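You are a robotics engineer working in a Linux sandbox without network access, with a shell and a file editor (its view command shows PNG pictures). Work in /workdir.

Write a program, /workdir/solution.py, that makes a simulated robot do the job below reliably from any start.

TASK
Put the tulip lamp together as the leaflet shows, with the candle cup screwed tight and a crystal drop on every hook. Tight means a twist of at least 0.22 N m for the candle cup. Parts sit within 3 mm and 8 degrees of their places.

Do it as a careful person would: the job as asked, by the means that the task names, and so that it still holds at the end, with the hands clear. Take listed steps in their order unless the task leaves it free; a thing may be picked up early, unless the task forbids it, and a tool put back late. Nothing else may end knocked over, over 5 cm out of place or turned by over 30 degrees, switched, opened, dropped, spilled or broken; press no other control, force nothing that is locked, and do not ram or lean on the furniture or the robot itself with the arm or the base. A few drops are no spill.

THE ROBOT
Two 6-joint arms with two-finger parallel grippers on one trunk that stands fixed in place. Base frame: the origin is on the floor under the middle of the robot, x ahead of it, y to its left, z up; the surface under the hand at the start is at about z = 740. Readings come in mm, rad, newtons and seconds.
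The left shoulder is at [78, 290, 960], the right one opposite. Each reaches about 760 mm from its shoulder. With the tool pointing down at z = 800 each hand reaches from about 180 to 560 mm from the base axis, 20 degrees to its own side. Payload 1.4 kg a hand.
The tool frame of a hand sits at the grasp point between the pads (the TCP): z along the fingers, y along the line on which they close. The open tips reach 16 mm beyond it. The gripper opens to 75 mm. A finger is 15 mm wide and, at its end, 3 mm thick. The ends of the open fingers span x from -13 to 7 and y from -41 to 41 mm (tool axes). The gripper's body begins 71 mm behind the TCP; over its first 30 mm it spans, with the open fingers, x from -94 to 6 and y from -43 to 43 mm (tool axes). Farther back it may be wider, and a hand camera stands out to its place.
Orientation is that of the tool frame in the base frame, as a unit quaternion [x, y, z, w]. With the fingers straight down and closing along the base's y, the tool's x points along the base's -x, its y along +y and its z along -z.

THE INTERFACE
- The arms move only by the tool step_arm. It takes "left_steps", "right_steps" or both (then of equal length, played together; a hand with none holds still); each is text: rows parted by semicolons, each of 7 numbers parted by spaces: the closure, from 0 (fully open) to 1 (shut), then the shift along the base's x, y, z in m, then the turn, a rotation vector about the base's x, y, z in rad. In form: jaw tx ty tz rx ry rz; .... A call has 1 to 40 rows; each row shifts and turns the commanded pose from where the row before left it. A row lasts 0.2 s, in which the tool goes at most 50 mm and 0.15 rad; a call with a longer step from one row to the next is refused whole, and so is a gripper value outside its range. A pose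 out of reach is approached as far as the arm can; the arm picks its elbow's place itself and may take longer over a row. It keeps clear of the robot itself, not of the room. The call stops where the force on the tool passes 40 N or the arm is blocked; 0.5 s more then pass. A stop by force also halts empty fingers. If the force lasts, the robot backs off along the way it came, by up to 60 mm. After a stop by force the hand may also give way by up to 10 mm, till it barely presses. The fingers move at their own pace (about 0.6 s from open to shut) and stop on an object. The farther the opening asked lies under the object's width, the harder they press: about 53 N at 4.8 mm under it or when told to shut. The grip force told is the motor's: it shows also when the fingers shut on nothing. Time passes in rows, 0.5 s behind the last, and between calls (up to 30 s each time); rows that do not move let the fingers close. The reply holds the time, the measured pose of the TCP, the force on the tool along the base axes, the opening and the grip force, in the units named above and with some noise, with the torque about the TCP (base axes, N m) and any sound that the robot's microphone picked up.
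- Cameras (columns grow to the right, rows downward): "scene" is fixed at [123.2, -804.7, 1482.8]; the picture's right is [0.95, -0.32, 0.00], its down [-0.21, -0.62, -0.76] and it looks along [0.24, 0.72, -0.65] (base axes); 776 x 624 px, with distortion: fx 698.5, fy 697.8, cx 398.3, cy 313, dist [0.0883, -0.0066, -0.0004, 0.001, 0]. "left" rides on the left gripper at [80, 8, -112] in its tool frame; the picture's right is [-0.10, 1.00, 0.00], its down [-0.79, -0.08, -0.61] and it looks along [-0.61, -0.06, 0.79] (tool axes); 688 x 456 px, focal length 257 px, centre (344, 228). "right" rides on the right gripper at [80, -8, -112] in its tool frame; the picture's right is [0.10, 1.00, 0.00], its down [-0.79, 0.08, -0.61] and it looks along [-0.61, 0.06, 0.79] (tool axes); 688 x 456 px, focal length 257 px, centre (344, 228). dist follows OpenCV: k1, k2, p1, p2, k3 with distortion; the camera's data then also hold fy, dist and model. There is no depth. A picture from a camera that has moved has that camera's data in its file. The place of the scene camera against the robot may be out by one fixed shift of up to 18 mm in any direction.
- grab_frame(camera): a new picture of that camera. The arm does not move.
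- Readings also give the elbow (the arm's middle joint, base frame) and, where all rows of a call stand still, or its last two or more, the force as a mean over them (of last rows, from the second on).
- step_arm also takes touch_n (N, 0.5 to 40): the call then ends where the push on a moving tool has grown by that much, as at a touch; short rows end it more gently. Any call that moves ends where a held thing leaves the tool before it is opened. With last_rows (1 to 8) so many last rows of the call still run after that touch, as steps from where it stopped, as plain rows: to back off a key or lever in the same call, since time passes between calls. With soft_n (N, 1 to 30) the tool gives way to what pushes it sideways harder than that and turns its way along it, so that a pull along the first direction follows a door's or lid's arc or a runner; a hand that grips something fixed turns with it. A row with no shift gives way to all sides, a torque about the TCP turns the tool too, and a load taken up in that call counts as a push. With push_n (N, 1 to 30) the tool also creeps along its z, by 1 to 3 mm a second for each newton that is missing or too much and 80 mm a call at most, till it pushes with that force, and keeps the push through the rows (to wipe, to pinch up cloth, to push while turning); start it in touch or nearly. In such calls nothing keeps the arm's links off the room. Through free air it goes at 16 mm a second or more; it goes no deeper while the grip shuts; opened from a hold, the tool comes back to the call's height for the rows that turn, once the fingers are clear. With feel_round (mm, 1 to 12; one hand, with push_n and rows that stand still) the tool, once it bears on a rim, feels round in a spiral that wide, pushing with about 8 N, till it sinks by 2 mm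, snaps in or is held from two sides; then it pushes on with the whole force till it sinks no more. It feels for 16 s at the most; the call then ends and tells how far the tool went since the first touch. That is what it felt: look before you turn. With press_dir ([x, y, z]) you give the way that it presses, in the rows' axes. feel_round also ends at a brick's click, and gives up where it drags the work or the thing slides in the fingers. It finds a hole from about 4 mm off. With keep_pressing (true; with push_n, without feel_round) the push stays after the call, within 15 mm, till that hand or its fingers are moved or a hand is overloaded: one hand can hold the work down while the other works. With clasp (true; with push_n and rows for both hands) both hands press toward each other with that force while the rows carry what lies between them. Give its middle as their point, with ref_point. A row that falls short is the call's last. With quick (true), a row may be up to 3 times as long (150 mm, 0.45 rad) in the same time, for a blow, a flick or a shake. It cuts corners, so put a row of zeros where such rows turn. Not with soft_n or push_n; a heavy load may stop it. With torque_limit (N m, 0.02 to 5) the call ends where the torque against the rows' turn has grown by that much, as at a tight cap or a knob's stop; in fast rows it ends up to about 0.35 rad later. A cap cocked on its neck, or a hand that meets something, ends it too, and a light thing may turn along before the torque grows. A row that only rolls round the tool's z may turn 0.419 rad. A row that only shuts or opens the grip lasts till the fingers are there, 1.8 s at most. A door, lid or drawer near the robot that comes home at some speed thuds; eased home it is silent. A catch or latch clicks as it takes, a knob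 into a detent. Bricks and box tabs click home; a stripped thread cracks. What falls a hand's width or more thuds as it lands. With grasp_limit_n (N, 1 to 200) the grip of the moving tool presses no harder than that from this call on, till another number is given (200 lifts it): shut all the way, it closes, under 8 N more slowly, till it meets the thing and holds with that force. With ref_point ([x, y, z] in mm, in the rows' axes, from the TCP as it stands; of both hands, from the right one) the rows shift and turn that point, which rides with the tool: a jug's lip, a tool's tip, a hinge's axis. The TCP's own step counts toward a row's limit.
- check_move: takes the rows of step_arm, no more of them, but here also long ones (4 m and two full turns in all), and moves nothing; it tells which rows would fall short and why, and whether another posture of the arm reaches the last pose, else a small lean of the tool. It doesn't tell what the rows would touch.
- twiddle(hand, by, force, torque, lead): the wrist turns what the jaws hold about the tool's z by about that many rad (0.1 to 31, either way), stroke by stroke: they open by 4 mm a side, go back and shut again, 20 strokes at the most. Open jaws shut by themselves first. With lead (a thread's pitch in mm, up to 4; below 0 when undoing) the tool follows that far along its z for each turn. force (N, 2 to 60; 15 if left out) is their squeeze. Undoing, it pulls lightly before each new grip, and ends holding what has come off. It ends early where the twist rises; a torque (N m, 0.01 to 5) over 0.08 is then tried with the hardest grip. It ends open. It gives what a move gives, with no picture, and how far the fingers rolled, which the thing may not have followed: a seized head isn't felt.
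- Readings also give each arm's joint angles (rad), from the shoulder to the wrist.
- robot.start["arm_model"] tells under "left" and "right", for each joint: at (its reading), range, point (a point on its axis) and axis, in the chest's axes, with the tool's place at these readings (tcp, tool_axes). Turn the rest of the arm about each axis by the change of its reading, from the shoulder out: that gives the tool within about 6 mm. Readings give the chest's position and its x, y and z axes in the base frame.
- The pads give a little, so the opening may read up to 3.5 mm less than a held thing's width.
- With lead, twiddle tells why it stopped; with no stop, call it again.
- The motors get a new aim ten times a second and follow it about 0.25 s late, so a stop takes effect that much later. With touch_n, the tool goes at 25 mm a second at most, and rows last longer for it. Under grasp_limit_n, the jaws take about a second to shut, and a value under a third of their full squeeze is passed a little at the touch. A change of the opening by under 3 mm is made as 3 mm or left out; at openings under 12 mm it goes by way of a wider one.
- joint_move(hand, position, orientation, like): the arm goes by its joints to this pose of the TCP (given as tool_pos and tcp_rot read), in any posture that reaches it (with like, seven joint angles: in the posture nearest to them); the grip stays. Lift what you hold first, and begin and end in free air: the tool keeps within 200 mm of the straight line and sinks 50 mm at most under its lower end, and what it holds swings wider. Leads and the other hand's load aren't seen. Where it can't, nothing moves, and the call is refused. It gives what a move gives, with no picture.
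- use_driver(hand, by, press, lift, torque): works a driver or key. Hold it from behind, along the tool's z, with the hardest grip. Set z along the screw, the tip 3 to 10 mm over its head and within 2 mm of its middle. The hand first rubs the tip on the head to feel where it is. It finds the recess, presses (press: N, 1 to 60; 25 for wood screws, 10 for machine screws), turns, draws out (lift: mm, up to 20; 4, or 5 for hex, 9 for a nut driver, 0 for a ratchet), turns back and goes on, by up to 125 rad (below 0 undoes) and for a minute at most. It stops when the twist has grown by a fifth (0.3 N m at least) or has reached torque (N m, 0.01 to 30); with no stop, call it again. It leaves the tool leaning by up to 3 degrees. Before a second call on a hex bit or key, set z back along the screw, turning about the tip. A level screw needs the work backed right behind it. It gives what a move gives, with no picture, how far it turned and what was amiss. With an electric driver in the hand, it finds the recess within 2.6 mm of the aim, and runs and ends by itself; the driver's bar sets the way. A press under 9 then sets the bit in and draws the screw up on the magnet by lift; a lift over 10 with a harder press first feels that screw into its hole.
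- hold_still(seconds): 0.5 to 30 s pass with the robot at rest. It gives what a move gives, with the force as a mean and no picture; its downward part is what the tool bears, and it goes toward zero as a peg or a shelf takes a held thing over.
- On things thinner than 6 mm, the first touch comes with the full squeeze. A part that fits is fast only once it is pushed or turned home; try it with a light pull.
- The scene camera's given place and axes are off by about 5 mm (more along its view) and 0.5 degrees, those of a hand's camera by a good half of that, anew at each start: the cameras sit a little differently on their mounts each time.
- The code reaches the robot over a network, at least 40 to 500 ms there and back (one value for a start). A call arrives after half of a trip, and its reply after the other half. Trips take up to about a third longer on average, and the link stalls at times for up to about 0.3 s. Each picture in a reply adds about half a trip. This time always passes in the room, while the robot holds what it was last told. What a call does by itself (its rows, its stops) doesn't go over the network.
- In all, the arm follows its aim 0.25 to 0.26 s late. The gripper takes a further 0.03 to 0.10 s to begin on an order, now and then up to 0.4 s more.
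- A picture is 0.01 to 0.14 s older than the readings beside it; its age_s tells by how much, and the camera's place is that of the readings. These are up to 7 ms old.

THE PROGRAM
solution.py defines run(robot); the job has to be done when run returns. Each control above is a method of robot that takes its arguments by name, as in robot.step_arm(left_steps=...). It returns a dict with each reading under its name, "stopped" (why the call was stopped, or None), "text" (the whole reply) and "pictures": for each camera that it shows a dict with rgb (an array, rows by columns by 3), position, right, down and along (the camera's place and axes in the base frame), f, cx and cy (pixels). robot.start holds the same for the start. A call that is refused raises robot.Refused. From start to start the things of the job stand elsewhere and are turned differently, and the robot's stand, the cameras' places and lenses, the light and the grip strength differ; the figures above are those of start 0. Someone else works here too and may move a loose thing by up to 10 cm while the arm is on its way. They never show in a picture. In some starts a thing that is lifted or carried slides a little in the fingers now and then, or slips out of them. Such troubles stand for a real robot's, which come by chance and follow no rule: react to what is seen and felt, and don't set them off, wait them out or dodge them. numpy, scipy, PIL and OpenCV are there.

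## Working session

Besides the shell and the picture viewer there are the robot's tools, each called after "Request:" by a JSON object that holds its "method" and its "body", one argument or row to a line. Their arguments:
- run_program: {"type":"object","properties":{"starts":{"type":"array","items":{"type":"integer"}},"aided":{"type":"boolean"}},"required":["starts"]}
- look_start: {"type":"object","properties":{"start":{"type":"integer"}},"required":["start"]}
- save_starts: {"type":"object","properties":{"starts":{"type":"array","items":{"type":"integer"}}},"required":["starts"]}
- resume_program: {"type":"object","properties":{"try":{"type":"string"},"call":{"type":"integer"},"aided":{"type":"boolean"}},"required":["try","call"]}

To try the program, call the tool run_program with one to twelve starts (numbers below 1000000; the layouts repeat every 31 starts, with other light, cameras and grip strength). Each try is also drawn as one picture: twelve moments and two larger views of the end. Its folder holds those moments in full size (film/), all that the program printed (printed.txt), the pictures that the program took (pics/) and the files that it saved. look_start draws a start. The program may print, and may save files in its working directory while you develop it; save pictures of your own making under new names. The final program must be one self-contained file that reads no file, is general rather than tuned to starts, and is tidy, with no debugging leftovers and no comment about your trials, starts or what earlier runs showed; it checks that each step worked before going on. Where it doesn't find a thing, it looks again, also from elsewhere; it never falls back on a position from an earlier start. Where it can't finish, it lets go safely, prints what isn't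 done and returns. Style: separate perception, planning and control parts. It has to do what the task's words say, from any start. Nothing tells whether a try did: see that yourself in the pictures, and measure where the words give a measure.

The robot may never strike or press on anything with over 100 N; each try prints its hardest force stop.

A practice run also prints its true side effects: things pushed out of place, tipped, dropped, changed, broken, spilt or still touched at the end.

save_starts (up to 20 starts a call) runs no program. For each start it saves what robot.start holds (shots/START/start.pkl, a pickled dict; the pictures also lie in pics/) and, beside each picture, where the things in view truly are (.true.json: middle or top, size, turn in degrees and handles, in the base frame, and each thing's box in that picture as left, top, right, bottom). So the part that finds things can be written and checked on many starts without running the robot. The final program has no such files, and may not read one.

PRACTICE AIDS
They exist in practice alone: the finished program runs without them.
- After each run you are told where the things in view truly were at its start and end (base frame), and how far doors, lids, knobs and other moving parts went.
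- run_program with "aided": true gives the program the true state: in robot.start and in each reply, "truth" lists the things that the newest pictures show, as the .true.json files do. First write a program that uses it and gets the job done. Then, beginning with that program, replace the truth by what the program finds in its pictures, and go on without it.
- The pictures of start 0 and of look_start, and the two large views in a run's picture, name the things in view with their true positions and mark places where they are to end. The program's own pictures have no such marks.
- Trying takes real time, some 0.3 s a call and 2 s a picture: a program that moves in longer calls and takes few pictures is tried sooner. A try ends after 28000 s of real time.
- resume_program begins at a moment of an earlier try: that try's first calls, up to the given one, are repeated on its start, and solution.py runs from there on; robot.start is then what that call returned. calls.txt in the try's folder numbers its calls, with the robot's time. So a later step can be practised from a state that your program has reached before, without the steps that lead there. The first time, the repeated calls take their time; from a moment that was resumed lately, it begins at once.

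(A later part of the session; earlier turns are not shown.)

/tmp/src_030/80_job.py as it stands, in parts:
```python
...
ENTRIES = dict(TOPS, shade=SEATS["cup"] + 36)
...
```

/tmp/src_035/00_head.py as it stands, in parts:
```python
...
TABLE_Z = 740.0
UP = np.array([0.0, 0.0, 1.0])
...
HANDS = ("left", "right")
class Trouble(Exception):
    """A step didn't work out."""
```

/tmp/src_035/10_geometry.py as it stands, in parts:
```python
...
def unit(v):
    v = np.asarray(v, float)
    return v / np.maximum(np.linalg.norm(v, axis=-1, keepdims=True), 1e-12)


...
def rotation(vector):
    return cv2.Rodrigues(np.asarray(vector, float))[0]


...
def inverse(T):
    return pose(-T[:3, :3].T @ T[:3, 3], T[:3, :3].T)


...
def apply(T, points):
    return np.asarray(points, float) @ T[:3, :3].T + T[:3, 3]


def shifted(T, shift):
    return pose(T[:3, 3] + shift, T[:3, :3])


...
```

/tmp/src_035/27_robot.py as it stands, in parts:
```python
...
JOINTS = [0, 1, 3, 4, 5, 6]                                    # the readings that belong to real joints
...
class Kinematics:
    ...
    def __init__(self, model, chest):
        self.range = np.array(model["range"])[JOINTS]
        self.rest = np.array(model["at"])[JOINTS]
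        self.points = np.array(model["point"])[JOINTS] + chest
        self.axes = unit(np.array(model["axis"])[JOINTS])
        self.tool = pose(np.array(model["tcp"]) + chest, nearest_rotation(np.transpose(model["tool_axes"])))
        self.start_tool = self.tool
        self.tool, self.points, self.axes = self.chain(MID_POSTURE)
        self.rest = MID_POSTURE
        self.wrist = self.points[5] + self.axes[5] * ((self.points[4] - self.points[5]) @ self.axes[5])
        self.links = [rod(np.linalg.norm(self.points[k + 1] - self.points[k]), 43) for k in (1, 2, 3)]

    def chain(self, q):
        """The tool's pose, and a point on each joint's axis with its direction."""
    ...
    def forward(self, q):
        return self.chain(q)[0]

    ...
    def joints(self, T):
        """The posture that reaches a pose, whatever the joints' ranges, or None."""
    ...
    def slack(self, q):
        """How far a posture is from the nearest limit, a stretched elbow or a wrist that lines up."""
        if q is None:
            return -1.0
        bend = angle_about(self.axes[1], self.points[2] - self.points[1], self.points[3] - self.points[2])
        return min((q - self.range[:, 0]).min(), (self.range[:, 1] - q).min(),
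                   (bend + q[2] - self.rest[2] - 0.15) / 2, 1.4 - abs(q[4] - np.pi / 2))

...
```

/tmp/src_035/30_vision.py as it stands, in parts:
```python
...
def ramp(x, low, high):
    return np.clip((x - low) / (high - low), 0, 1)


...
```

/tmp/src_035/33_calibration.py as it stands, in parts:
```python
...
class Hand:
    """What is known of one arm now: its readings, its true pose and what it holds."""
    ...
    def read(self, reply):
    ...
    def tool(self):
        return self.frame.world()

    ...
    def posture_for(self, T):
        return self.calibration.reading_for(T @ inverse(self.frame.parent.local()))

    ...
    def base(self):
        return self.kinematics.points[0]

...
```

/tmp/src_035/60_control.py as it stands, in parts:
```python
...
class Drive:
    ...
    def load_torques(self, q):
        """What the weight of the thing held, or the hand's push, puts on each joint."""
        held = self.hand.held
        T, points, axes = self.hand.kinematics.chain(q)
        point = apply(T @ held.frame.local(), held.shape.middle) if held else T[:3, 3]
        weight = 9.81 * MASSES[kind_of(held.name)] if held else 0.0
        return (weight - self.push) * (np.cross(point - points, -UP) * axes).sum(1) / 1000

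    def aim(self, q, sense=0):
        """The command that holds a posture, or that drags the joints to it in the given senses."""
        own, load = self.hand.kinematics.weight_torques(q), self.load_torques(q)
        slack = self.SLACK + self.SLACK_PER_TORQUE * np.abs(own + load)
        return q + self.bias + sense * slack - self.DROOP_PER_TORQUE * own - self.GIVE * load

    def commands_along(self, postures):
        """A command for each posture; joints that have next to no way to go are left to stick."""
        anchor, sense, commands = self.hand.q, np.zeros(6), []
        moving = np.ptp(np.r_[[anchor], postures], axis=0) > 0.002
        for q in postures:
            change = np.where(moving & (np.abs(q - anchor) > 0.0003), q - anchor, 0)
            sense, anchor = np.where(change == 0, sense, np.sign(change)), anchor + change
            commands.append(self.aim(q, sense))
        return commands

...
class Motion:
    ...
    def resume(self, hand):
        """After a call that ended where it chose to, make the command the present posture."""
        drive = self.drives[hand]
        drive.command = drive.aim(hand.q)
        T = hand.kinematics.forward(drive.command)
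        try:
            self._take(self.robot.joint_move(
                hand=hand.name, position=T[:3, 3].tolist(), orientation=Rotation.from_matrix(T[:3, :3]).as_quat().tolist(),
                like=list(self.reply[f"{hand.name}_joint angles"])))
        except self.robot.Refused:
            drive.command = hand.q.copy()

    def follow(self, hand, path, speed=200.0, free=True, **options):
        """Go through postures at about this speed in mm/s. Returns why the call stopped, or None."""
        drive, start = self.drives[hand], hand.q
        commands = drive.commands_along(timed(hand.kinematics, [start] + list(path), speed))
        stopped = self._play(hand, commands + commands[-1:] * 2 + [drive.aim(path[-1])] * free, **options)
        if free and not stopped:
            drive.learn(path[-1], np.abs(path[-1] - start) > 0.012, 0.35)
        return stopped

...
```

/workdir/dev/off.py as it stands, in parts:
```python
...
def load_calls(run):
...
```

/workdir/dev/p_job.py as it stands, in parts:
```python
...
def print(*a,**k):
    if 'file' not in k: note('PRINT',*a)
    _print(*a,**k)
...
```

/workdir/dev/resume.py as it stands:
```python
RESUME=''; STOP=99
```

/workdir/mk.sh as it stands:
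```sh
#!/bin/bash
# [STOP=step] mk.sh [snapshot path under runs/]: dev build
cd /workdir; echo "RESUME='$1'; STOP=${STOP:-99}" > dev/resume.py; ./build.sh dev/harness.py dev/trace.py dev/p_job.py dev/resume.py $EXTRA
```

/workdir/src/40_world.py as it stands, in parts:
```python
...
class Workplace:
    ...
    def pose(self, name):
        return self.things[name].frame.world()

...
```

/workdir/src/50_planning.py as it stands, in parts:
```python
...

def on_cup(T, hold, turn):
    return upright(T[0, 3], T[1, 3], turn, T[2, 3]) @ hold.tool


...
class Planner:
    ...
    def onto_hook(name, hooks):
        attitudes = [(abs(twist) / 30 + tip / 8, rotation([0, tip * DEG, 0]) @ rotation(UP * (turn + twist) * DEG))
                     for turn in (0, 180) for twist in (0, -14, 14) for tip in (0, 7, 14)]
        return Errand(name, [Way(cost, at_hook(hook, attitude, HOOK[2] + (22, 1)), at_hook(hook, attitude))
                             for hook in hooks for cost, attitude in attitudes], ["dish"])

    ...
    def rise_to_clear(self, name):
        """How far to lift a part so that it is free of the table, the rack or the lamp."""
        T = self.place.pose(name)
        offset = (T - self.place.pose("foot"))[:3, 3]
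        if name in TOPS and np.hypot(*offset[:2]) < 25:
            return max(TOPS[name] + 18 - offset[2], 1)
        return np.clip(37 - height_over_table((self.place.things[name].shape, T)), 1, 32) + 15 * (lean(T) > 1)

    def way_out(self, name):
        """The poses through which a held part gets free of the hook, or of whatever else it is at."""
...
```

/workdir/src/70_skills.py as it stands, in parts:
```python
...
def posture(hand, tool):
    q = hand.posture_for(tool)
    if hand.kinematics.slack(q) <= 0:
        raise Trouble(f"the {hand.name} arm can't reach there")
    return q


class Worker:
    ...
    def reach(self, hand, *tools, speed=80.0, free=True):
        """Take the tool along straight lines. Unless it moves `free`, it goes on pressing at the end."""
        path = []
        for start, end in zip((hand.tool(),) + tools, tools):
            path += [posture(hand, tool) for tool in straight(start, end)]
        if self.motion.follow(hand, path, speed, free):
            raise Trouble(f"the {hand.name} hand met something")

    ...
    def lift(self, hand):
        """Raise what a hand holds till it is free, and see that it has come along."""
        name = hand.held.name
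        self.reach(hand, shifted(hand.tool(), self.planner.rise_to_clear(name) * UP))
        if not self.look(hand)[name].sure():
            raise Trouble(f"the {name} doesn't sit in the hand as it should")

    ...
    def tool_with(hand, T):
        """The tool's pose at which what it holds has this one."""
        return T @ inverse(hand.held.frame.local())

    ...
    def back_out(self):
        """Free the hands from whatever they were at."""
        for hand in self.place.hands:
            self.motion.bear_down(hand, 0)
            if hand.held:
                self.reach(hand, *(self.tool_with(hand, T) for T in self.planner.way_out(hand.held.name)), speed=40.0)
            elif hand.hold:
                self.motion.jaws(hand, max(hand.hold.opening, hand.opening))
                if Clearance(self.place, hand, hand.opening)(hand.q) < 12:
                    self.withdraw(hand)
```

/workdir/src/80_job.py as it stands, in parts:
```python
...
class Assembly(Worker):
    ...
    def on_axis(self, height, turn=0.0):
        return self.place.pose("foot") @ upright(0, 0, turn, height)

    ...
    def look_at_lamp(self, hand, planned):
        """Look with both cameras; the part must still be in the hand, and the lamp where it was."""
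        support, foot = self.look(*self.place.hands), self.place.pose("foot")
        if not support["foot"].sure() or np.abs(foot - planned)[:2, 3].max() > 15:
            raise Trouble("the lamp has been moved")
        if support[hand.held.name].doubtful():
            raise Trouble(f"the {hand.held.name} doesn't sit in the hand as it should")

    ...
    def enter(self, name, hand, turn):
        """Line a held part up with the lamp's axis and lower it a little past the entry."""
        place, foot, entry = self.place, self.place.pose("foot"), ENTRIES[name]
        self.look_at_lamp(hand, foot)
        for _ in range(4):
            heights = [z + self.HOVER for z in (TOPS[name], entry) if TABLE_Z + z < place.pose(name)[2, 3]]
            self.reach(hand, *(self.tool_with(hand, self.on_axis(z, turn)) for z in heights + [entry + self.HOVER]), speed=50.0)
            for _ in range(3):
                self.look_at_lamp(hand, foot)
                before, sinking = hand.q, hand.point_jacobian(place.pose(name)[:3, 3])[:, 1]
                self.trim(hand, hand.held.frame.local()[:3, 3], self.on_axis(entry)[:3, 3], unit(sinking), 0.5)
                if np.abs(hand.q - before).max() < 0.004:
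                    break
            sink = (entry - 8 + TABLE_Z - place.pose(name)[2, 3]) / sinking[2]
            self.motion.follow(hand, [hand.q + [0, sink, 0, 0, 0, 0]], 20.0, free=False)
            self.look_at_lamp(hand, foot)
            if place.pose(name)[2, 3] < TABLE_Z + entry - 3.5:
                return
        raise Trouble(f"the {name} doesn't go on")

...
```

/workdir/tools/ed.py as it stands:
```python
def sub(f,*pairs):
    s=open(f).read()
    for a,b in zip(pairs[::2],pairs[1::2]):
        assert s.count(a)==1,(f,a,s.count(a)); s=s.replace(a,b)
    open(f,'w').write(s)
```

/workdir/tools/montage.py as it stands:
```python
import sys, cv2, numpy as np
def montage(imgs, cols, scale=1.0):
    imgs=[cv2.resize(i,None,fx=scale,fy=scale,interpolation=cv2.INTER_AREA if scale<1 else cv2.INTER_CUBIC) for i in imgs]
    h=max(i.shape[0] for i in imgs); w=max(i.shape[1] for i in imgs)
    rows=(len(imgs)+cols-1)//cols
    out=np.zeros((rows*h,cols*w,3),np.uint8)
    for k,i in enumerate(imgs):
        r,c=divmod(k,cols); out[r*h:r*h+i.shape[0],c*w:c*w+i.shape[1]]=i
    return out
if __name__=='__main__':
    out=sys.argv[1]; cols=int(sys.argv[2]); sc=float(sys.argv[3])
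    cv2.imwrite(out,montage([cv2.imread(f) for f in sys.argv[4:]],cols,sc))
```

```bash
cd /workdir && cat > /tmp/a.py <<'E'
exec(open('/workdir/dev/off.py').read())
for run,h,ns in (('031_start106','right',(30,31,32,33,34)),('031_start98','left',(30,31,32,33,34,35,36,37))):
    C=load_calls('/workdir/runs/'+run)
    for n,name,args,r in C:
        if n in ns and name!='grab_frame':
            rows=np.array([[float(x) for x in row.split()] for row in args[h+'_steps'].split(';')]) if name=='step_arm' else None
            print(run[4:],n,name,r.get('stopped') and r['stopped'][:30],'pos',np.round(r[h+'_tool_pos'],1),'q',np.round(r[h+'_joint angles'],3)[[1,3,4]],'F',r[h+'_wrist_force'],'M',r[h+'_moment'],'t',r['clock'],'open',r[h+'_opening'])
            if rows is not None and n in (31,33): print('  rows dz',(rows[:,3]*1000).round(),'dx',(rows[:,1]*1000).round(),'ry',(rows[:,5]*1000).round())
E
python3 /tmp/a.py; grep -h "follow.*load\[[1-9][0-9][0-9]" runs/031_start*/log.txt | cut -c1-150 | head -40
```

```text
start106 30 step_arm None pos [ 764.9 -319.1  861.6] q [1.24 0.68 0.19] F [-7.9, -0.2, 0.3] M [0.0, -0.19, 0.03] t 63.5 open 7.6
start106 31 step_arm stopped in row 10 (right hand) pos [ 756.5 -319.6  880.8] q [1.22 0.59 0.34] F [0.5, 0.2, -4.0] M [0.03, -0.08, 0.03] t 66.5 open 7.6
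  rows dz [ 37.  37.  37.   8.  11.   7.   3.   0.   0. -29.] dx [ 7.  7.  7. -1. -2. -1. -1.  0.  0.  3.] ry [-76. -76. -76.  -0.  -0.   0.   0.   0.   0.  26.]
start106 32 joint_move None pos [ 751.4 -319.3  869.4] q [1.23 0.59 0.36] F [-2.9, -0.1, -6.0] M [-0.03, 0.01, 0.01] t 67.3 open 7.6
start106 33 step_arm stopped in row 12 (right hand) pos [ 740.1 -318.8  869.1] q [1.28 0.45 0.54] F [-1.6, -0.9, 0.0] M [-0.07, -0.1, -0.04] t 70.8 open 7.6
  rows dz [ 16.   4. -45.   5.   4.   4.   3.   2.   1.   0.   0.  23.] dx [-6. -1. -1. -1. -1. -1. -0. -0. -0.  0.  0.  2.] ry [ 14.   0.  74.   0.   0.   0.   0.   0.   0.   0.   0. -47.]
start106 34 joint_move None pos [ 741.5 -318.8  871.1] q [1.28 0.44 0.54] F [-4.6, -0.6, -7.4] M [-0.01, -0.16, 0.0] t 71.6 open 7.6
start98 30 step_arm None pos [653.8   4.  870.1] q [ 0.97  1.18 -0.07] F [0.3, 0.4, 0.3] M [0.02, 0.02, -0.08] t 77.3 open 7.4
start98 31 step_arm stopped in row 10 (left hand): pos [648.6   7.6 893.6] q [0.93 1.13 0.06] F [1.5, -0.4, -4.0] M [-0.03, -0.08, 0.03] t 80.5 open 7.4
  rows dz [ 35.  35.  35.   8.  11.   8.   3.   0.   0. -25.] dx [ 7.  7.  7. -1. -1. -1. -0.  0.  0.  2.] ry [-66. -66. -66.  -0.  -0.  -0.  -0.   0.   0.  20.]
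start98 32 joint_move None pos [642.6  11.2 878.9] q [0.94 1.14 0.08] F [-2.1, 1.5, -7.0] M [0.0, -0.01, -0.02] t 81.4 open 7.4
start98 33 step_arm stopped in row 10 (left hand): pos [635.8  15.  898.9] q [0.91 1.08 0.21] F [0.0, 0.0, -4.6] M [-0.05, -0.13, 0.0] t 84.5 open 7.4
  rows dz [  9.   5.   6.   6.   6.   5.   2.   0.   0. -25.] dx [-6. -1. -1. -1. -1. -1. -0.  0.  0.  2.] ry [25. -0. -0. -0. -0. -0. -0.  0.  0. 21.]
start98 34 joint_move None pos [630.4  18.  886.4] q [0.92 1.09 0.24] F [-0.7, 0.3, -6.8] M [-0.07, -0.09, -0.03] t 85.4 open 7.4
start98 35 step_arm None pos [631.   17.6 919.3] q [0.89 1.01 0.34] F [1.5, 0.0, -5.9] M [-0.04, -0.1, -0.01] t 88.1 open 7.4
  31    70s   25c    follow R miss[-1.6  0.6 -8.2] q[  1   8  15 -15  -2   0] bias[-1  5  3 -4 -1  2] load[366 250  83 -14] F[ 1  1 -6] 
  33    77s   25c   follow R miss[ 3.7 -0.8 -0.1] q[-4  1  1 -8  7  2] bias[-2  6  3 -7  1  3] load[367 248  81  -4] F[-1 -1 -6] 
  35    78s   25c   follow R miss[-1.5  2.5  2.4] q[ 2 -5  3 -9 -6  5] bias[-2  6  3 -7  1  3] load[367 248  81  -5] F[ 0  1 -6] 
  36    81s   25c   follow R miss[-0.6 -1.3 -2.8] q[-2  0 11 -9 -6 -1] bias[-2  6  3 -7  1  3] load[370 245  84  -5] F[ 0  1 -4] 
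  49   127s   58c    follow R miss[-0.7 -0.1 -1. ] q[ 0 -4 11 -7  0  1] bias[-1  1  2  0 -1  1] load[374 237  64  -1] F[ 1  1 -6] 
  51   131s   58c   follow R miss[-1.1 -2.9 -3.1] q[0 1 5 7 6 0] bias[-1  1  4  2  1  1] load[363 240  68   2] F[ 0  0 -7] 
  53   133s   58c   follow R miss[ 0.3  1.4 -0.5] q[ 2  2  1 -7  1 -1] bias[-1  1  4 -1  1  1] load[359 237  65   2] F[ 0  0 -7] 
  54   136s   58c   follow R miss[-0.9 -4.3 -6.4] q[-4  3 15 -2  0 -1] bias[-1  1  4 -1  1  1] load[363 238  68   2] F[ 0  1 -4] 
  32    67s   21c    follow R miss[13.1  0.2 24.2] q[  1 -16  -4 -67   0   1] bias[ 0  8 -6 -2  2  0] load[459 289 115   2] F[-3  0 -6] stopped in row
  34    72s   21c   follow R miss[ 9.4 -0.3 30.3] q[  1 -33  -8 -32   3   0] bias[ 0  8 -6 -2  2  0] load[450 277 104   3] F[-5 -1 -7] stopped in row 
  50   119s  161c    follow R miss[-1.2  0.1 -1.8] q[ 1  4 -2  6  1  1] bias[ 0  5 -5  1 -2 -1] load[306 234  68   3] F[ 0  0 -6] 
  52   123s  162c   follow R miss[-1.3 -4.2 -3.1] q[-2 -2 10  8  3 -3] bias[ 0  4 -1  4 -1 -3] load[364 243  71   2] F[ 0  2 -6] 
  54   125s  162c   follow R miss[-0.5 -1.4 -1.1] q[ 0 -2  6  0  4 -1] bias[ 0  4 -1  4  1 -3] load[362 240  68   2] F[ 0  1 -6] 
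  55   127s  162c   follow R miss[-1.9 -3.4 -6.1] q[ 0  4 11  1  3 -2] bias[ 0  4 -1  4  1 -3] load[364 240  70   1] F[ 0  1 -5] 
  49   128s   61c    follow L miss[ 1.1 -0.7 -1.6] q[  1   1   6 -14   1   0] bias[-1  3 -1 -2  0 -2] load[325 223  54   3] F[-1  0 -6] 
  51   131s   61c   follow L miss[-1.4  1.6 -0.7] q[ 0 -4  7  1  0 -2] bias[-1  1  2 -2  0 -2] load[304 222  57  -1] F[ 1 -1 -6] 
  53   133s   61c   follow L miss[ 1.6 -2.4  1.1] q[  2   0  -1 -11   0  -1] bias[-1  1  2 -2  0 -2] load[300 219  54  -1] F[ 0 -1 -6] 
  54   136s   61c   follow L miss[-0.1  0.5 -3.3] q[ -1   3  10 -14  -1  -1] bias[-1  1  2 -2  0 -2] load[303 215  56  -1] F[ 0  0 -2] 
  31    71s   26c    follow L miss[-0.1 -0.6 -2.6] q[ 1  3  5 -8  0  1] bias[-3  0  1 -2 -1  0] load[339 232  61  -4] F[ 2 -1 -6] 
  33    74s   26c   follow L miss[-4.2  2.2 -3.6] q[ 2 -2 12  5  2 -4] bias[-2 -1  5  0 -1 -2] load[303 230  65   0] F[ 1  0 -7] 
  35    76s   26c   follow L miss[-0.3 -0.1 -0.4] q[ 2  1 -1  2  3 -3] bias[-2 -1  5  0 -1 -2] load[299 228  63   0] F[ 0  0 -7] 
  36    78s   26c   follow L miss[-1.6  1.6 -3.6] q[-1  8 -3 11  0 -1] bias[-2 -1  5  0 -1 -2] load[301 223  66   0] F[ 0  0 -4] 
  49   118s  172c    follow R miss[ 1.1 -0.5 -1.3] q[ -2   3   4 -10  -1  -1] bias[ 3  1  0 -3  3  1] load[362 256  91   0] F[ 0 -1 -6] 
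  51   124s  172c   follow R miss[ 4.5 -2.2 -1.2] q[ -7   7 -10  10   7   2] bias[ 0  3 -4  0  3  1] load[376 260  93   2] F[-1 -2 -7] 
  53   126s  173c   follow R miss[-1.2  0.7 -0.5] q[ 1  0  2 -3 -4  0] bias[ 0  3 -4  0  3  1] load[376 260  93   0] F[ 0 -1 -6] 
  54   128s  173c   follow R miss[ 0.2 -3.8 -4.6] q[-2  1 13 -3  7  0] bias[ 0  3 -4  0  3  1] load[379 257  95   1] F[ 0  0 -4] 
  32    81s   55c    follow L miss[11.  -6.8 23.4] q[  0 -14  -7 -63  -4  -1] bias[ 1  5 -4  3 -1  4] load[430 284 117  -8] F[-2  2 -7] stopped in row
  34    85s   55c   follow L miss[11.9 -6.4 24.6] q[  0 -16 -13 -55   2   0] bias[ 1  5 -4  3 -1  4] load[418 274 104  -9] F[-1  0 -7] stopped in row 
  35    88s   55c   follow L miss[-0.9  0.8 -0.7] q[ 0 -2  5  2  2  1] bias[ 1  4 -2  4 -1  4] load[419 277 105  -9] F[ 2  0 -6] 
  38    96s   56c   follow L miss[-0.1 -0.3 -1.2] q[ 3  3 -1  2  5  0] bias[ 2  5 -3  5  1  4] load[264 255 127   5] F[ 0 -1 -6] 
  40    98s   57c   follow L miss[-0.3 -0.3 -1.3] q[  0   3   5 -10  -2   0] bias[ 2  5 -3  1  1  4] load[264 254 127   4] F[ 0  2 -6] 
  41   100s   57c   follow L miss[-4.7 -1.2 -4.7] q[ 0 -2  9 12  3 -1] bias[ 2  5 -3  1  1  4] load[268 235 129   4] F[-1  1 -2] 
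  53   148s  102c    follow L miss[ 1.1  0.3 -0.1] q[  1   2   3 -10   2   1] bias[ 1  2  0 -4 -2  2] load[266 245  94   7] F[-1  0 -7] 
  55   156s  102c   follow L miss[ 0.5  2.4 -2.9] q[-4  6 -5 12 -4 -3] bias[-1  4 -2  1 -3  0] load[398 271 101   0] F[-1  2 -6] 
  57   158s  103c   follow L miss[-0.   0.7 -2.8] q[-1  5  0  2 -1  0] bias[-1  4 -2  1 -3  0] load[397 270 100   1] F[ 0 -1 -7] 
  58   161s  103c   follow L miss[-1.4  2.1 -5.6] q[-1  8 -3 13  0  0] bias[-1  4 -2  1 -3  0] load[399 268 102   1] F[ 0  0 -4] 
```

```bash
cd /workdir && python3 - <<'E'
import sys; sys.path.insert(0,'tools')
from ed import sub
sub('src/60_control.py','''    def commands_along(self''','''    def rest(self, q):
        """The command to stay at a posture. Friction is left to bear part of a heavy load, as a long lag counts as a block."""
        give = self.GIVE * self.load_torques(q) * (self.push == 0)
        return self.aim(q, np.sign(give) * (np.abs(give) > 0.02) * 0.8 * ramp(np.abs(give).sum(), 0.14, 0.2))

    def commands_along(self''',
'''drive.command = drive.aim(hand.q)
        T =''','''drive.command = drive.rest(hand.q)
        T =''','''[drive.aim(path[-1])] * free''','''[drive.rest(path[-1])] * free''')
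E
grep -l "blocked" runs/*/log.txt; grep -h -A12 "tighten" runs/031_start*/log.txt | grep -E "twist" | cut -c18-60 | tr '\n' ' ' | sed 's/  */ /g' | cut -c1-900; ls runs/031_start106/*.pkl; STOP=2 ./mk.sh 031_start106/snap_s1_23.pkl
```

```text
runs/031_start106/log.txt
runs/031_start98/log.txt
 twist 0.35 twist 0.57 twist 0.43 twist 0.61 twist 0.41 twist 0.57 twist 0.39 twist 0.59 twist 0.41 twist 0.58 twist 0.36 twist 0.53 twist 0.32 twist 0.45 twist 0.64 
runs/031_start106/calls.pkl
runs/031_start106/overlays.pkl
runs/031_start106/snap_s1_23.pkl
2810 solution.py
```

Request:
{"method": "resume_program", "body": {
  "try": "031_start106",
  "call": 23,
  "aided": true
}}

```text
start 106: the program ran to its end; ended at 74 s after 18 calls; force stops 0; side effects: none; picture: runs/036_start106/film.png
truly, at the start (base frame, mm): lamp foot middle [762.0, -322.0, 816.0], turned -99.0 degrees; lamp stem middle [744.0, -202.0, 790.0], turned -5.0 degrees; drip dish middle [698.0, -21.0, 747.0], turned -21.0 degrees; crystal drop middle [497.0, -250.0, 782.0], turned -2.0 degrees; crystal drop middle [494.0, -320.0, 782.0], turned -2.0 degrees; crystal drop middle [492.0, -390.0, 782.0], turned -2.0 degrees; crystal drop middle [567.0, -252.0, 782.0], turned -2.0 degrees; crystal drop middle [564.0, -322.0, 782.0], turned -2.0 degrees; crystal drop middle [561.0, -392.0, 782.0], turned -2.0 degrees; stub candle middle [531.0, 323.0, 780.0], turned 12.0 degrees; tulip shade middle [536.0, 88.0, 801.0], turned -71.0 degrees; candle cup middle [482.0, -72.0, 760.0], turned 148.0 degrees; prism rack middle [529.0, -321.0, 754.0], turned -92.0 degrees
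truly, at the end (base frame, mm): lamp foot middle [480.0, 225.0, 816.0], turned -53.0 degrees; lamp stem middle [744.0, -202.0, 790.0], turned -5.0 degrees; drip dish middle [698.0, -21.0, 747.0], turned -21.0 degrees; crystal drop middle [497.0, -250.0, 782.0], turned -2.0 degrees; crystal drop middle [494.0, -320.0, 782.0], turned -2.0 degrees; crystal drop middle [492.0, -390.0, 782.0], turned -2.0 degrees; crystal drop middle [567.0, -252.0, 782.0], turned -2.0 degrees; crystal drop middle [564.0, -322.0, 782.0], turned -2.0 degrees; crystal drop middle [561.0, -392.0, 782.0], turned -2.0 degrees; stub candle middle [531.0, 323.0, 780.0], turned 12.0 degrees; tulip shade middle [536.0, 88.0, 801.0], turned -71.0 degrees; candle cup middle [482.0, -72.0, 760.0], turned 148.0 degrees; candle block middle [610.0, 290.0, 752.0], turned -90.0 degrees
```

```bash
cd /workdir && W=200 tools/lg 036_start106 14; grep -h -B6 -A3 "can't take that pose\|isn't where it was put\|is out of reach" runs/031_start101/log.txt runs/031_start117/log.txt | grep -v "!!" | sed 's/bias\[[^]]*\] load\[[^]]*\]//' | cut -c1-330 | head -50
```

```text
  27    47s    7c    follow R miss[-0.3  0.5 -0.9] q[ 1 -1  5 -4 -1 -1] F[4 0 1] 
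  28    47s    8c    look R fo:61/273 le:61/167
  29    50s    8c    follow R miss[ 0.2  1.1 -3.4] q[ 1  7 -3 -3 -2  2] F[-6  0  0] 
  30    51s    8c    trim R 0.65
  32    55s    8c   follow R miss[ 3.8 -0.2  9.7] q[  0 -12   7 -25   0   0] F[ 4 -1 -5] 
  33    55s    8c   look R fo:60/247 le:70/175 | foot[0. 0. 0.] lean0.0 TRUE c[0. 0.] z16.0 t2 ft2
  33    55s    8c  set_down foot R
  34    64s    8c   follow R miss[ 2.9 -4.9 -3.2] q[-9  2 -2 16 -7 -3] F[ 1  2 -5] 
  35    64s    8c   look R fo:75/231 sh:21/70 | foot[0. 0. 0.] lean0.0 TRUE c[0. 0.] z27.0 t1 ft1
  36    67s    8c   follow R miss[-0.8 -2.8 -4.9] q[-2  0 10  4  2  3] F[ 1  0 -6] 
  37    69s    8c   follow R miss[-1.9 -0.5 -6.6] q[ 2  9 -3 10  1 -1] F[ 0  0 -5] 
  37    69s    8c   let_go R None [..6]
  40    74s    8c    follow R miss[-0.5 -1.7  2.3] q[  0 -10   7   3   3   1] F[ 2  2 -1] 
  41    74s    8c   look R 
 192   420s   58c   follow R miss[0.2 0.1 0.5] q[ 0 -2  0  1 -1  1]  F[ 0  1 -1] 
 193   420s   59c   look R ra:55/811 dr1:68/226 dr2:65/164 | drop 1 eye r646.9 side-54.8 z-19.3 lean1.0 c[   5.1 -646.4] z37.6 TRUE c[  -3. -648.] z37.0 t1 ft0
 193   420s   59c  park L [..14]
 194   425s   59c   follow L miss[ 1.4 -0.7  2.4] q[ 6 -3 -8  3  1  4]  F[1 0 1] 
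 196   435s   59c  follow R miss[2.7 1.5 0.8] q[ -1   4 -10  -1   1   0]  F[0 0 0] 
 196   435s   59c  watch R arr Way0.0
 197   441s   62c REPLY step_arm None | left hand out of reach, approached as far as the arm can: row 9 (row 9: the arm can't take that pose from this posture; short by 19.0 mm and 0.07 rad) left joints allow a turn about the tool's z of: [0.0, 0.0]
 198   442s   62c   follow L miss[  29.5 -139.4 -238.4] q[1417  386  795 -504 1241 1260]  F[ 0  0 -2] out of reach
--
  53   133s   61c   follow L miss[ 1.6 -2.4  1.1] q[  2   0  -1 -11   0  -1]  F[ 0 -1 -6] 
  54   136s   61c   follow L miss[-0.1  0.5 -3.3] q[ -1   3  10 -14  -1  -1]  F[ 0  0 -2] 
  54   136s   61c   let_go L None [..6]
  55   137s   61c    jaws L (45,) -> 45.5
  57   141s   61c    follow L miss[-0.   0.3  0.7] q[ 0 -4  3 -3  1  0]  F[ 1  0 -1] 
  58   141s   62c   look L fo:27/324 ra:73/640
  58   141s   62c PRINT Trouble: the foot isn't where it was put
  58   141s   62c recover foot
  58   141s   62c  back_out
  59   143s   62c   jaws L (45.5,) -> 45.5
--
 241   594s  139c   jaws R (0,) -> 53.5
 242   599s  139c   follow R miss[-1.4  2.1 -0.3] q[  2   6 -10   3  -5  25]  F[-4 -3 -1] 
 242   599s  139c   release_cup R -1.22
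 243   601s  139c    jaws R (75,) -> 74.5
 245   604s  140c   follow R miss[-0.7 -0.6  1.1] q[ 0 -1 -3  6  0  0]  F[2 2 2] 
 245   604s  140c  pick_up drop 2
 245   604s  140c PRINT Trouble: the drop 2 is out of reach
 245   604s  140c recover drop 2
 245   604s  140c  back_out
 246   606s  140c   jaws L (75,) -> 74.9
```

```bash
cd /workdir && cat > /tmp/a.py <<'E'
exec(open('/workdir/dev/off.py').read())
C=load_calls('/workdir/runs/031_start101'); S=C[0][3]; H=Hand('left',dict(S,pictures={'left':dict(S['pictures']['left'])}))
print(H.kinematics.range.T)
for n,name,args,r in C:
    if n in (196,197,198): print(n,name,np.array(r['left_joint angles'])[JOINTS],r['left_tool_pos'],r['text'][:0])
    if n==196: H.read(r); T=H.kinematics.forward(H.q)
    if n==197:
        for row in args['left_steps'].split(';'):
            x=np.array(row.split(),float); T=pose(T[:3,3]+x[1:4]*1000,rotation(x[4:])@T[:3,:3]); q=H.kinematics.joints(T); print(q,'%.2f'%H.kinematics.slack(q))
        print([l for l in r['text'].split('\n') if 'reach' in l])
E
python3 /tmp/a.py | head -20 | cut -c1-400; W=200 tools/lg 031_start117 2000 | grep -n -E "turn_lamp|pick_up drop|approach drop|out of reach|seek" | head -24
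```

```text
[[-2.58 -1.54  0.03 -1.54  0.03 -2.06]
 [ 3.02  2.06  3.05  1.54  3.11  2.06]]
196 step_arm [-0.41 -0.14  1.88  1.34  1.52 -0.58] [248.5, 400.7, 997.8] 
197 step_arm [-0.09 -0.81  1.53  1.4   1.2  -0.07] [183.4, 252.9, 1207.8] 
[-0.38 -0.19  1.85  1.36  1.51 -0.54] 0.18
[-0.31 -0.26  1.82  1.36  1.51 -0.47] 0.18
[-0.2  -0.36  1.77  1.36  1.5  -0.37] 0.17
[-0.11 -0.45  1.72  1.37  1.5  -0.27] 0.17
[-0.01 -0.54  1.67  1.37  1.49 -0.18] 0.16
[ 0.08 -0.63  1.62  1.38  1.48 -0.08] 0.16
[ 0.16 -0.72  1.58  1.38  1.47 -0.  ] 0.15
[ 0.14 -0.8   1.53  1.4   1.38  0.04] 0.14
[-2.7  -0.49  1.56 -3.1   1.54 -2.92] -1.57
[ 0.43 -0.84  1.57  1.36  1.59  0.25] 0.17
[ 0.43 -0.8   1.63  1.34  1.58  0.28] 0.20
[ 0.56 -0.75  1.73  1.33  1.68  0.41] 0.20
[ 0.69 -0.69  1.84  1.33  1.79  0.54] 0.21
[ 0.83 -0.63  1.95  1.32  1.9   0.69] 0.22
[ 0.97 -0.56  2.07  1.31  2.01  0.84] 0.22
[ 1.11 -0.5   2.19  1.31  2.12  0.98] 0.23
55:  59   143s   62c  seek foot
196: 207   508s  125c  turn_lamp 0.00
197: 207   508s  125c  pick_up drop 1
198: 207   508s  126c   approach drop 1 Pick(right,tilt55,az30) [..1]
221: 233   567s  137c  turn_lamp 1.22
236: 245   604s  140c  pick_up drop 2
237: 245   604s  140c   !! pick_up the drop 2 is out of reach
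238: 245   604s  140c  !! hang the drop 2 is out of reach
239: 245   604s  140c PRINT Trouble: the drop 2 is out of reach
242: 247   607s  140c  seek drop 2
245: 250   613s  144c  seek foot
250: 255   628s  152c  turn_lamp 0.70
265: 267   664s  155c  pick_up drop 2
266: 267   664s  155c   approach drop 2 Pick(right,tilt55,az45) [..1]
291: 293   715s  167c  turn_lamp 1.05
306: 305   750s  169c  pick_up drop 3
307: 305   750s  170c   approach drop 3 Pick(right,tilt55,az45) [..1]
330: 332   802s  190c  turn_lamp 0.00
331: 332   802s  190c  pick_up drop 6
332: 332   802s  191c   approach drop 6 Pick(right,tilt55,az30) [..1]
355: 359   864s  212c  turn_lamp 1.05
370: 371   909s  214c  pick_up drop 5
371: 371   909s  215c   approach drop 5 Pick(right,tilt48,az0) [..1]
394: 397   961s  238c  turn_lamp 1.05
```

```bash
cd /workdir && python3 - <<'E'
import sys; sys.path.insert(0,'tools')
from ed import sub
sub('src/27_robot.py','''        self.links = [''','''        self.spans = np.diff([*self.points[:4], self.wrist], axis=0) @ (1, 0, 1j)       # in the arm's own plane
        self.links = [''',
'''"""How far a posture is from the nearest limit, a stretched elbow or a wrist that lines up."""''',
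'''"""How far a posture is from a limit, a stretched elbow, or a wrist that lines up or stands over the swivel."""''',
'''        return min((q - self.range[:, 0]).min(), (self.range[:, 1] - q).min(),
''','''        radius = (self.spans[0] + self.spans[1:] @ np.exp(-1j * np.cumsum(q[1:4] - self.rest[1:4]))).real
        return min((q - self.range[:, 0]).min(), (self.range[:, 1] - q).min(), (radius - 45) / 150,
''')
sub('src/60_control.py','''        return q + self.bias + sense * slack - self.DROOP_PER_TORQUE * own - self.GIVE * load''',
'''        command = q + self.bias + sense * slack - self.DROOP_PER_TORQUE * own - self.GIVE * load
        return np.clip(command, *self.hand.kinematics.range.T)''')
sub('src/50_planning.py','''def on_cup(''','''def drawn_in(hand, tool):
    """The tool moved toward the arm's base, if the arm is too short for it as it is."""
    nearer = [shifted(tool, distance * unit((hand.base() - tool[:3, 3]) * (1, 1, 0))) for distance in range(0, 41, 4)]
    return next((T for T in nearer if hand.kinematics.slack(hand.posture_for(T)) > 0.02), tool)


def on_cup(''',
'''(abs(twist) / 30 + tip / 8,''','''((twist / 9) ** 2 + tip / 8,''','''for twist in (0, -14, 14)''','''for twist in (0, -5, 5, -14, 14)''')
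sub('src/70_skills.py','''slack(q) <= 0:''','''slack(q) < -0.02:''',
'''self.reach(hand, shifted(hand.tool(), self.planner.rise_to_clear(name) * UP))''','''self.reach(hand, drawn_in(hand, shifted(hand.tool(), self.planner.rise_to_clear(name) * UP)))''',
'''                self.reach(hand, *(self.tool_with(hand, T) for T in self.planner.way_out(hand.held.name)), speed=40.0)''',
'''                way = self.planner.way_out(hand.held.name)
                self.reach(hand, *(drawn_in(hand, self.tool_with(hand, T)) for T in way), speed=40.0)''')
E
cat > /tmp/a.py <<'E'
exec(open('/workdir/dev/off.py').read())
S=pickle.load(open('/workdir/shots/0/start.pkl','rb'))
for h in HANDS:
    K=Hand(h,S).kinematics
    for q in ([.3,-.8,1.53,1.4,1.2,0],[0,.5,1.5,-.5,1.5,0]):
        q=np.array(q); T,P,A=K.chain(q); w=apply(T@inverse(K.tool),K.wrist)
        print(np.hypot(*(w-P[0])[:2]),(K.spans[0] + K.spans[1:] @ np.exp(-1j * np.cumsum(q[1:4] - K.rest[1:4]))).real,K.slack(q))
E
python3 /tmp/a.py; W=210 tools/lg 031_start105 3000 | sed -n '/fit candle/,/fit shade/p' | grep -E "look|Trouble|enter|trim|approach" | cut -c1-200 | sed -E 's/(fo|di|le|ra|sh|dr[0-9]|cu|st|bl):[0-9]+\/[0-9]+ //g' | head -44
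```

```text
12.09404763422741 12.09370740435142 -0.21937528397099054
468.2153865709673 468.215308327408 0.5549409379057054
11.971837799281877 11.956831188202813 -0.2202877920786479
468.0841913393393 468.0807869519014 0.5547867862516943
 403   970s  191c    approach candle Pick(right,tilt55,az0) [..1]
 406   979s  192c     look R  
 408   982s  192c     look R  
 409   984s  192c     trim R 1.63
 412   990s  193c    look R ca:71/80 | candle[ 238.1 -105.3   28.2] lean0.5 TRUE c[ 239. -105.] z28.0 t0 ft0
 415  1005s  195c  enter candle R -1.22
 417  1005s  195c   look LR ca:67/116 | candle[  0.9   0.6 197.7] lean0.2 TRUE c[ 0. -1.] z197.0 t1 ft0
 420  1008s  196c   look LR ca:64/111 | candle[  3.2   1.1 190.6] lean0.7 TRUE c[2. 0.] z190.0 t1 ft0
 421  1011s  196c   trim R 0.36
 423  1011s  196c   look LR ca:65/115 | candle[ -0.3   0.5 188.3] lean0.7 TRUE c[-1. -1.] z188.0 t1 ft0
 424  1014s  196c   trim R 0.06
 426  1014s  197c   look LR ca:63/115 | candle[ -0.1   0.6 188.4] lean0.6 TRUE c[-1. -1.] z189.0 t1 ft0
 426  1014s  197c   trim R 0.41
 429  1018s  197c   look LR ca:63/81 | candle[ -0.    0.2 176.8] lean1.6 TRUE c[0. 0.] z175.0 t1 ft0
 432  1021s  198c   look LR ca:67/112 | candle[  1.9   1.  185.3] lean0.3 TRUE c[1. 0.] z185.0 t1 ft0
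 433  1024s  198c   trim R 0.43
 435  1024s  198c   look LR ca:65/112 | candle[  0.5   0.1 184. ] lean0.3 TRUE c[-1. -1.] z184.0 t1 ft0
 435  1024s  198c   trim R 0.31
 438  1027s  199c   look LR ca:62/81 | candle[  0.1  -0.2 176.6] lean1.0 TRUE c[ 0. -1.] z176.0 t0 ft0
 441  1030s  199c   look LR ca:67/112 | candle[  0.8  -0.4 185.5] lean0.3 TRUE c[ 0. -2.] z186.0 t1 ft0
 443  1034s  199c   trim R 0.49
 445  1034s  199c   look LR ca:65/114 | candle[ -0.2   0.4 185.4] lean0.4 TRUE c[-1. -1.] z186.0 t1 ft0
 445  1034s  199c   trim R 0.47
 448  1038s  200c   look LR ca:63/102 | candle[ -0.2   0.2 178.8] lean0.7 TRUE c[-1. -1.] z178.0 t0 ft0
 451  1041s  200c   look LR ca:72/112 | candle[ -0.3  -2.3 181.1] lean0.5 TRUE c[-1. -3.] z182.0 t0 ft0
 452  1044s  200c   trim R 0.50
 454  1044s  201c   look LR ca:69/112 | candle[ -0.2  -0.2 182.1] lean0.2 TRUE c[-1. -1.] z183.0 t0 ft0
 454  1044s  201c   trim R 0.44
 457  1047s  201c   look LR ca:64/87 | candle[ -0.2  -0.2 178.8] lean0.7 TRUE c[-1. -1.] z179.0 t0 ft0
 457  1047s  201c   !! enter the candle doesn't go on
 457  1047s  201c PRINT Trouble: the candle doesn't go on
 461  1052s  202c  look LR ca:67/112 | candle[ -1.5  -2.  191.4] lean1.4 TRUE c[-2. -2.] z192.0 t1 ft0
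 486  1118s  212c  enter candle R -1.05
 488  1118s  213c   look LR ca:66/115 | candle[  2.2  -4.4 199. ] lean0.1 TRUE c[ 1. -5.] z199.0 t1 ft0
 491  1121s  213c   look LR ca:66/115 | candle[  3.6  -2.2 191.1] lean0.6 TRUE c[ 3. -3.] z191.0 t1 ft0
 493  1125s  213c   trim R 0.42
 495  1125s  214c   look LR ca:65/114 | candle[  0.1   1.1 191.4] lean1.5 TRUE c[-1.  0.] z192.0 t1 ft0
 498  1131s  214c   trim R 0.34
 501  1133s  214c   look LR ca:63/82 | candle[ -0.1   0.1 176.3] lean1.4 TRUE c[ 0. -1.] z176.0 t1 ft0
 507  1142s  215c  look LR | candle[  0.7   0.4 161.6] lean0.2 TRUE c[0. 0.] z163.0 t0 ft0 
```

```bash
cd /workdir && python3 - <<'E'
import sys; sys.path.insert(0,'tools')
from ed import sub
sub('src/80_job.py','''            self.look_at_lamp(hand, foot)
            if place.pose(name)[2, 3] < TABLE_Z + entry - 3.5:
                return
        raise Trouble(f"the {name} doesn't go on")
''','''            if self.has_entered(name, hand, foot):
                return
            self.reach(hand, self.tool_with(hand, self.on_axis(entry - 14, turn)), speed=20.0, free=False)
            if self.has_entered(name, hand, foot):
                return
        raise Trouble(f"the {name} doesn't go on")

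    def has_entered(self, name, hand, foot):
        self.look_at_lamp(hand, foot)
        offset = (inverse(self.on_axis(ENTRIES[name])) @ self.place.pose(name))[:3, 3]
        return offset[2] < -3.5 and np.hypot(*offset[:2]) < 5
''')
E
W=210 tools/lg 031_start98 3000 | sed -n '/fit candle/,/fit shade/p' | grep -E "look|Trouble" | cut -c1-200 | sed -E 's/(fo|di|le|ra|sh|dr[0-9]|cu|st|bl):[0-9]+\/[0-9]+ //g' | head -12
```

```text
 400   869s  217c     look L 
 402   872s  217c     look L  
 407   880s  217c    look L ca:69/82 | candle[186.2 315.3  29.1] lean0.6 TRUE c[187. 316.] z29.0 t0 ft0
 412   897s  220c   look LR ca:38/119 | candle[  2.6  -0.3 202. ] lean0.3 TRUE c[2. 1.] z201.0 t1 ft0
 415   899s  220c   look LR ca:43/119 | candle[  0.3   0.5 187.1] lean0.3 TRUE c[0. 2.] z186.0 t1 ft0
 419   904s  221c   look LR ca:32/80 | candle[ -0.3  -0.  176.5] lean0.5 TRUE c[0. 1.] z173.0 t0 ft0
 425   911s  222c  look LR | candle[  0.   -0.6 163.3] lean0.2 TRUE c[0. 1.] z163.0 t0 ft0 
```

```bash
cd /workdir && python3 dev/ov.py 031_start98 5 2 411,candle,60 412,candle,60 2>&1 | tail -3
```

```text
(no output)
```

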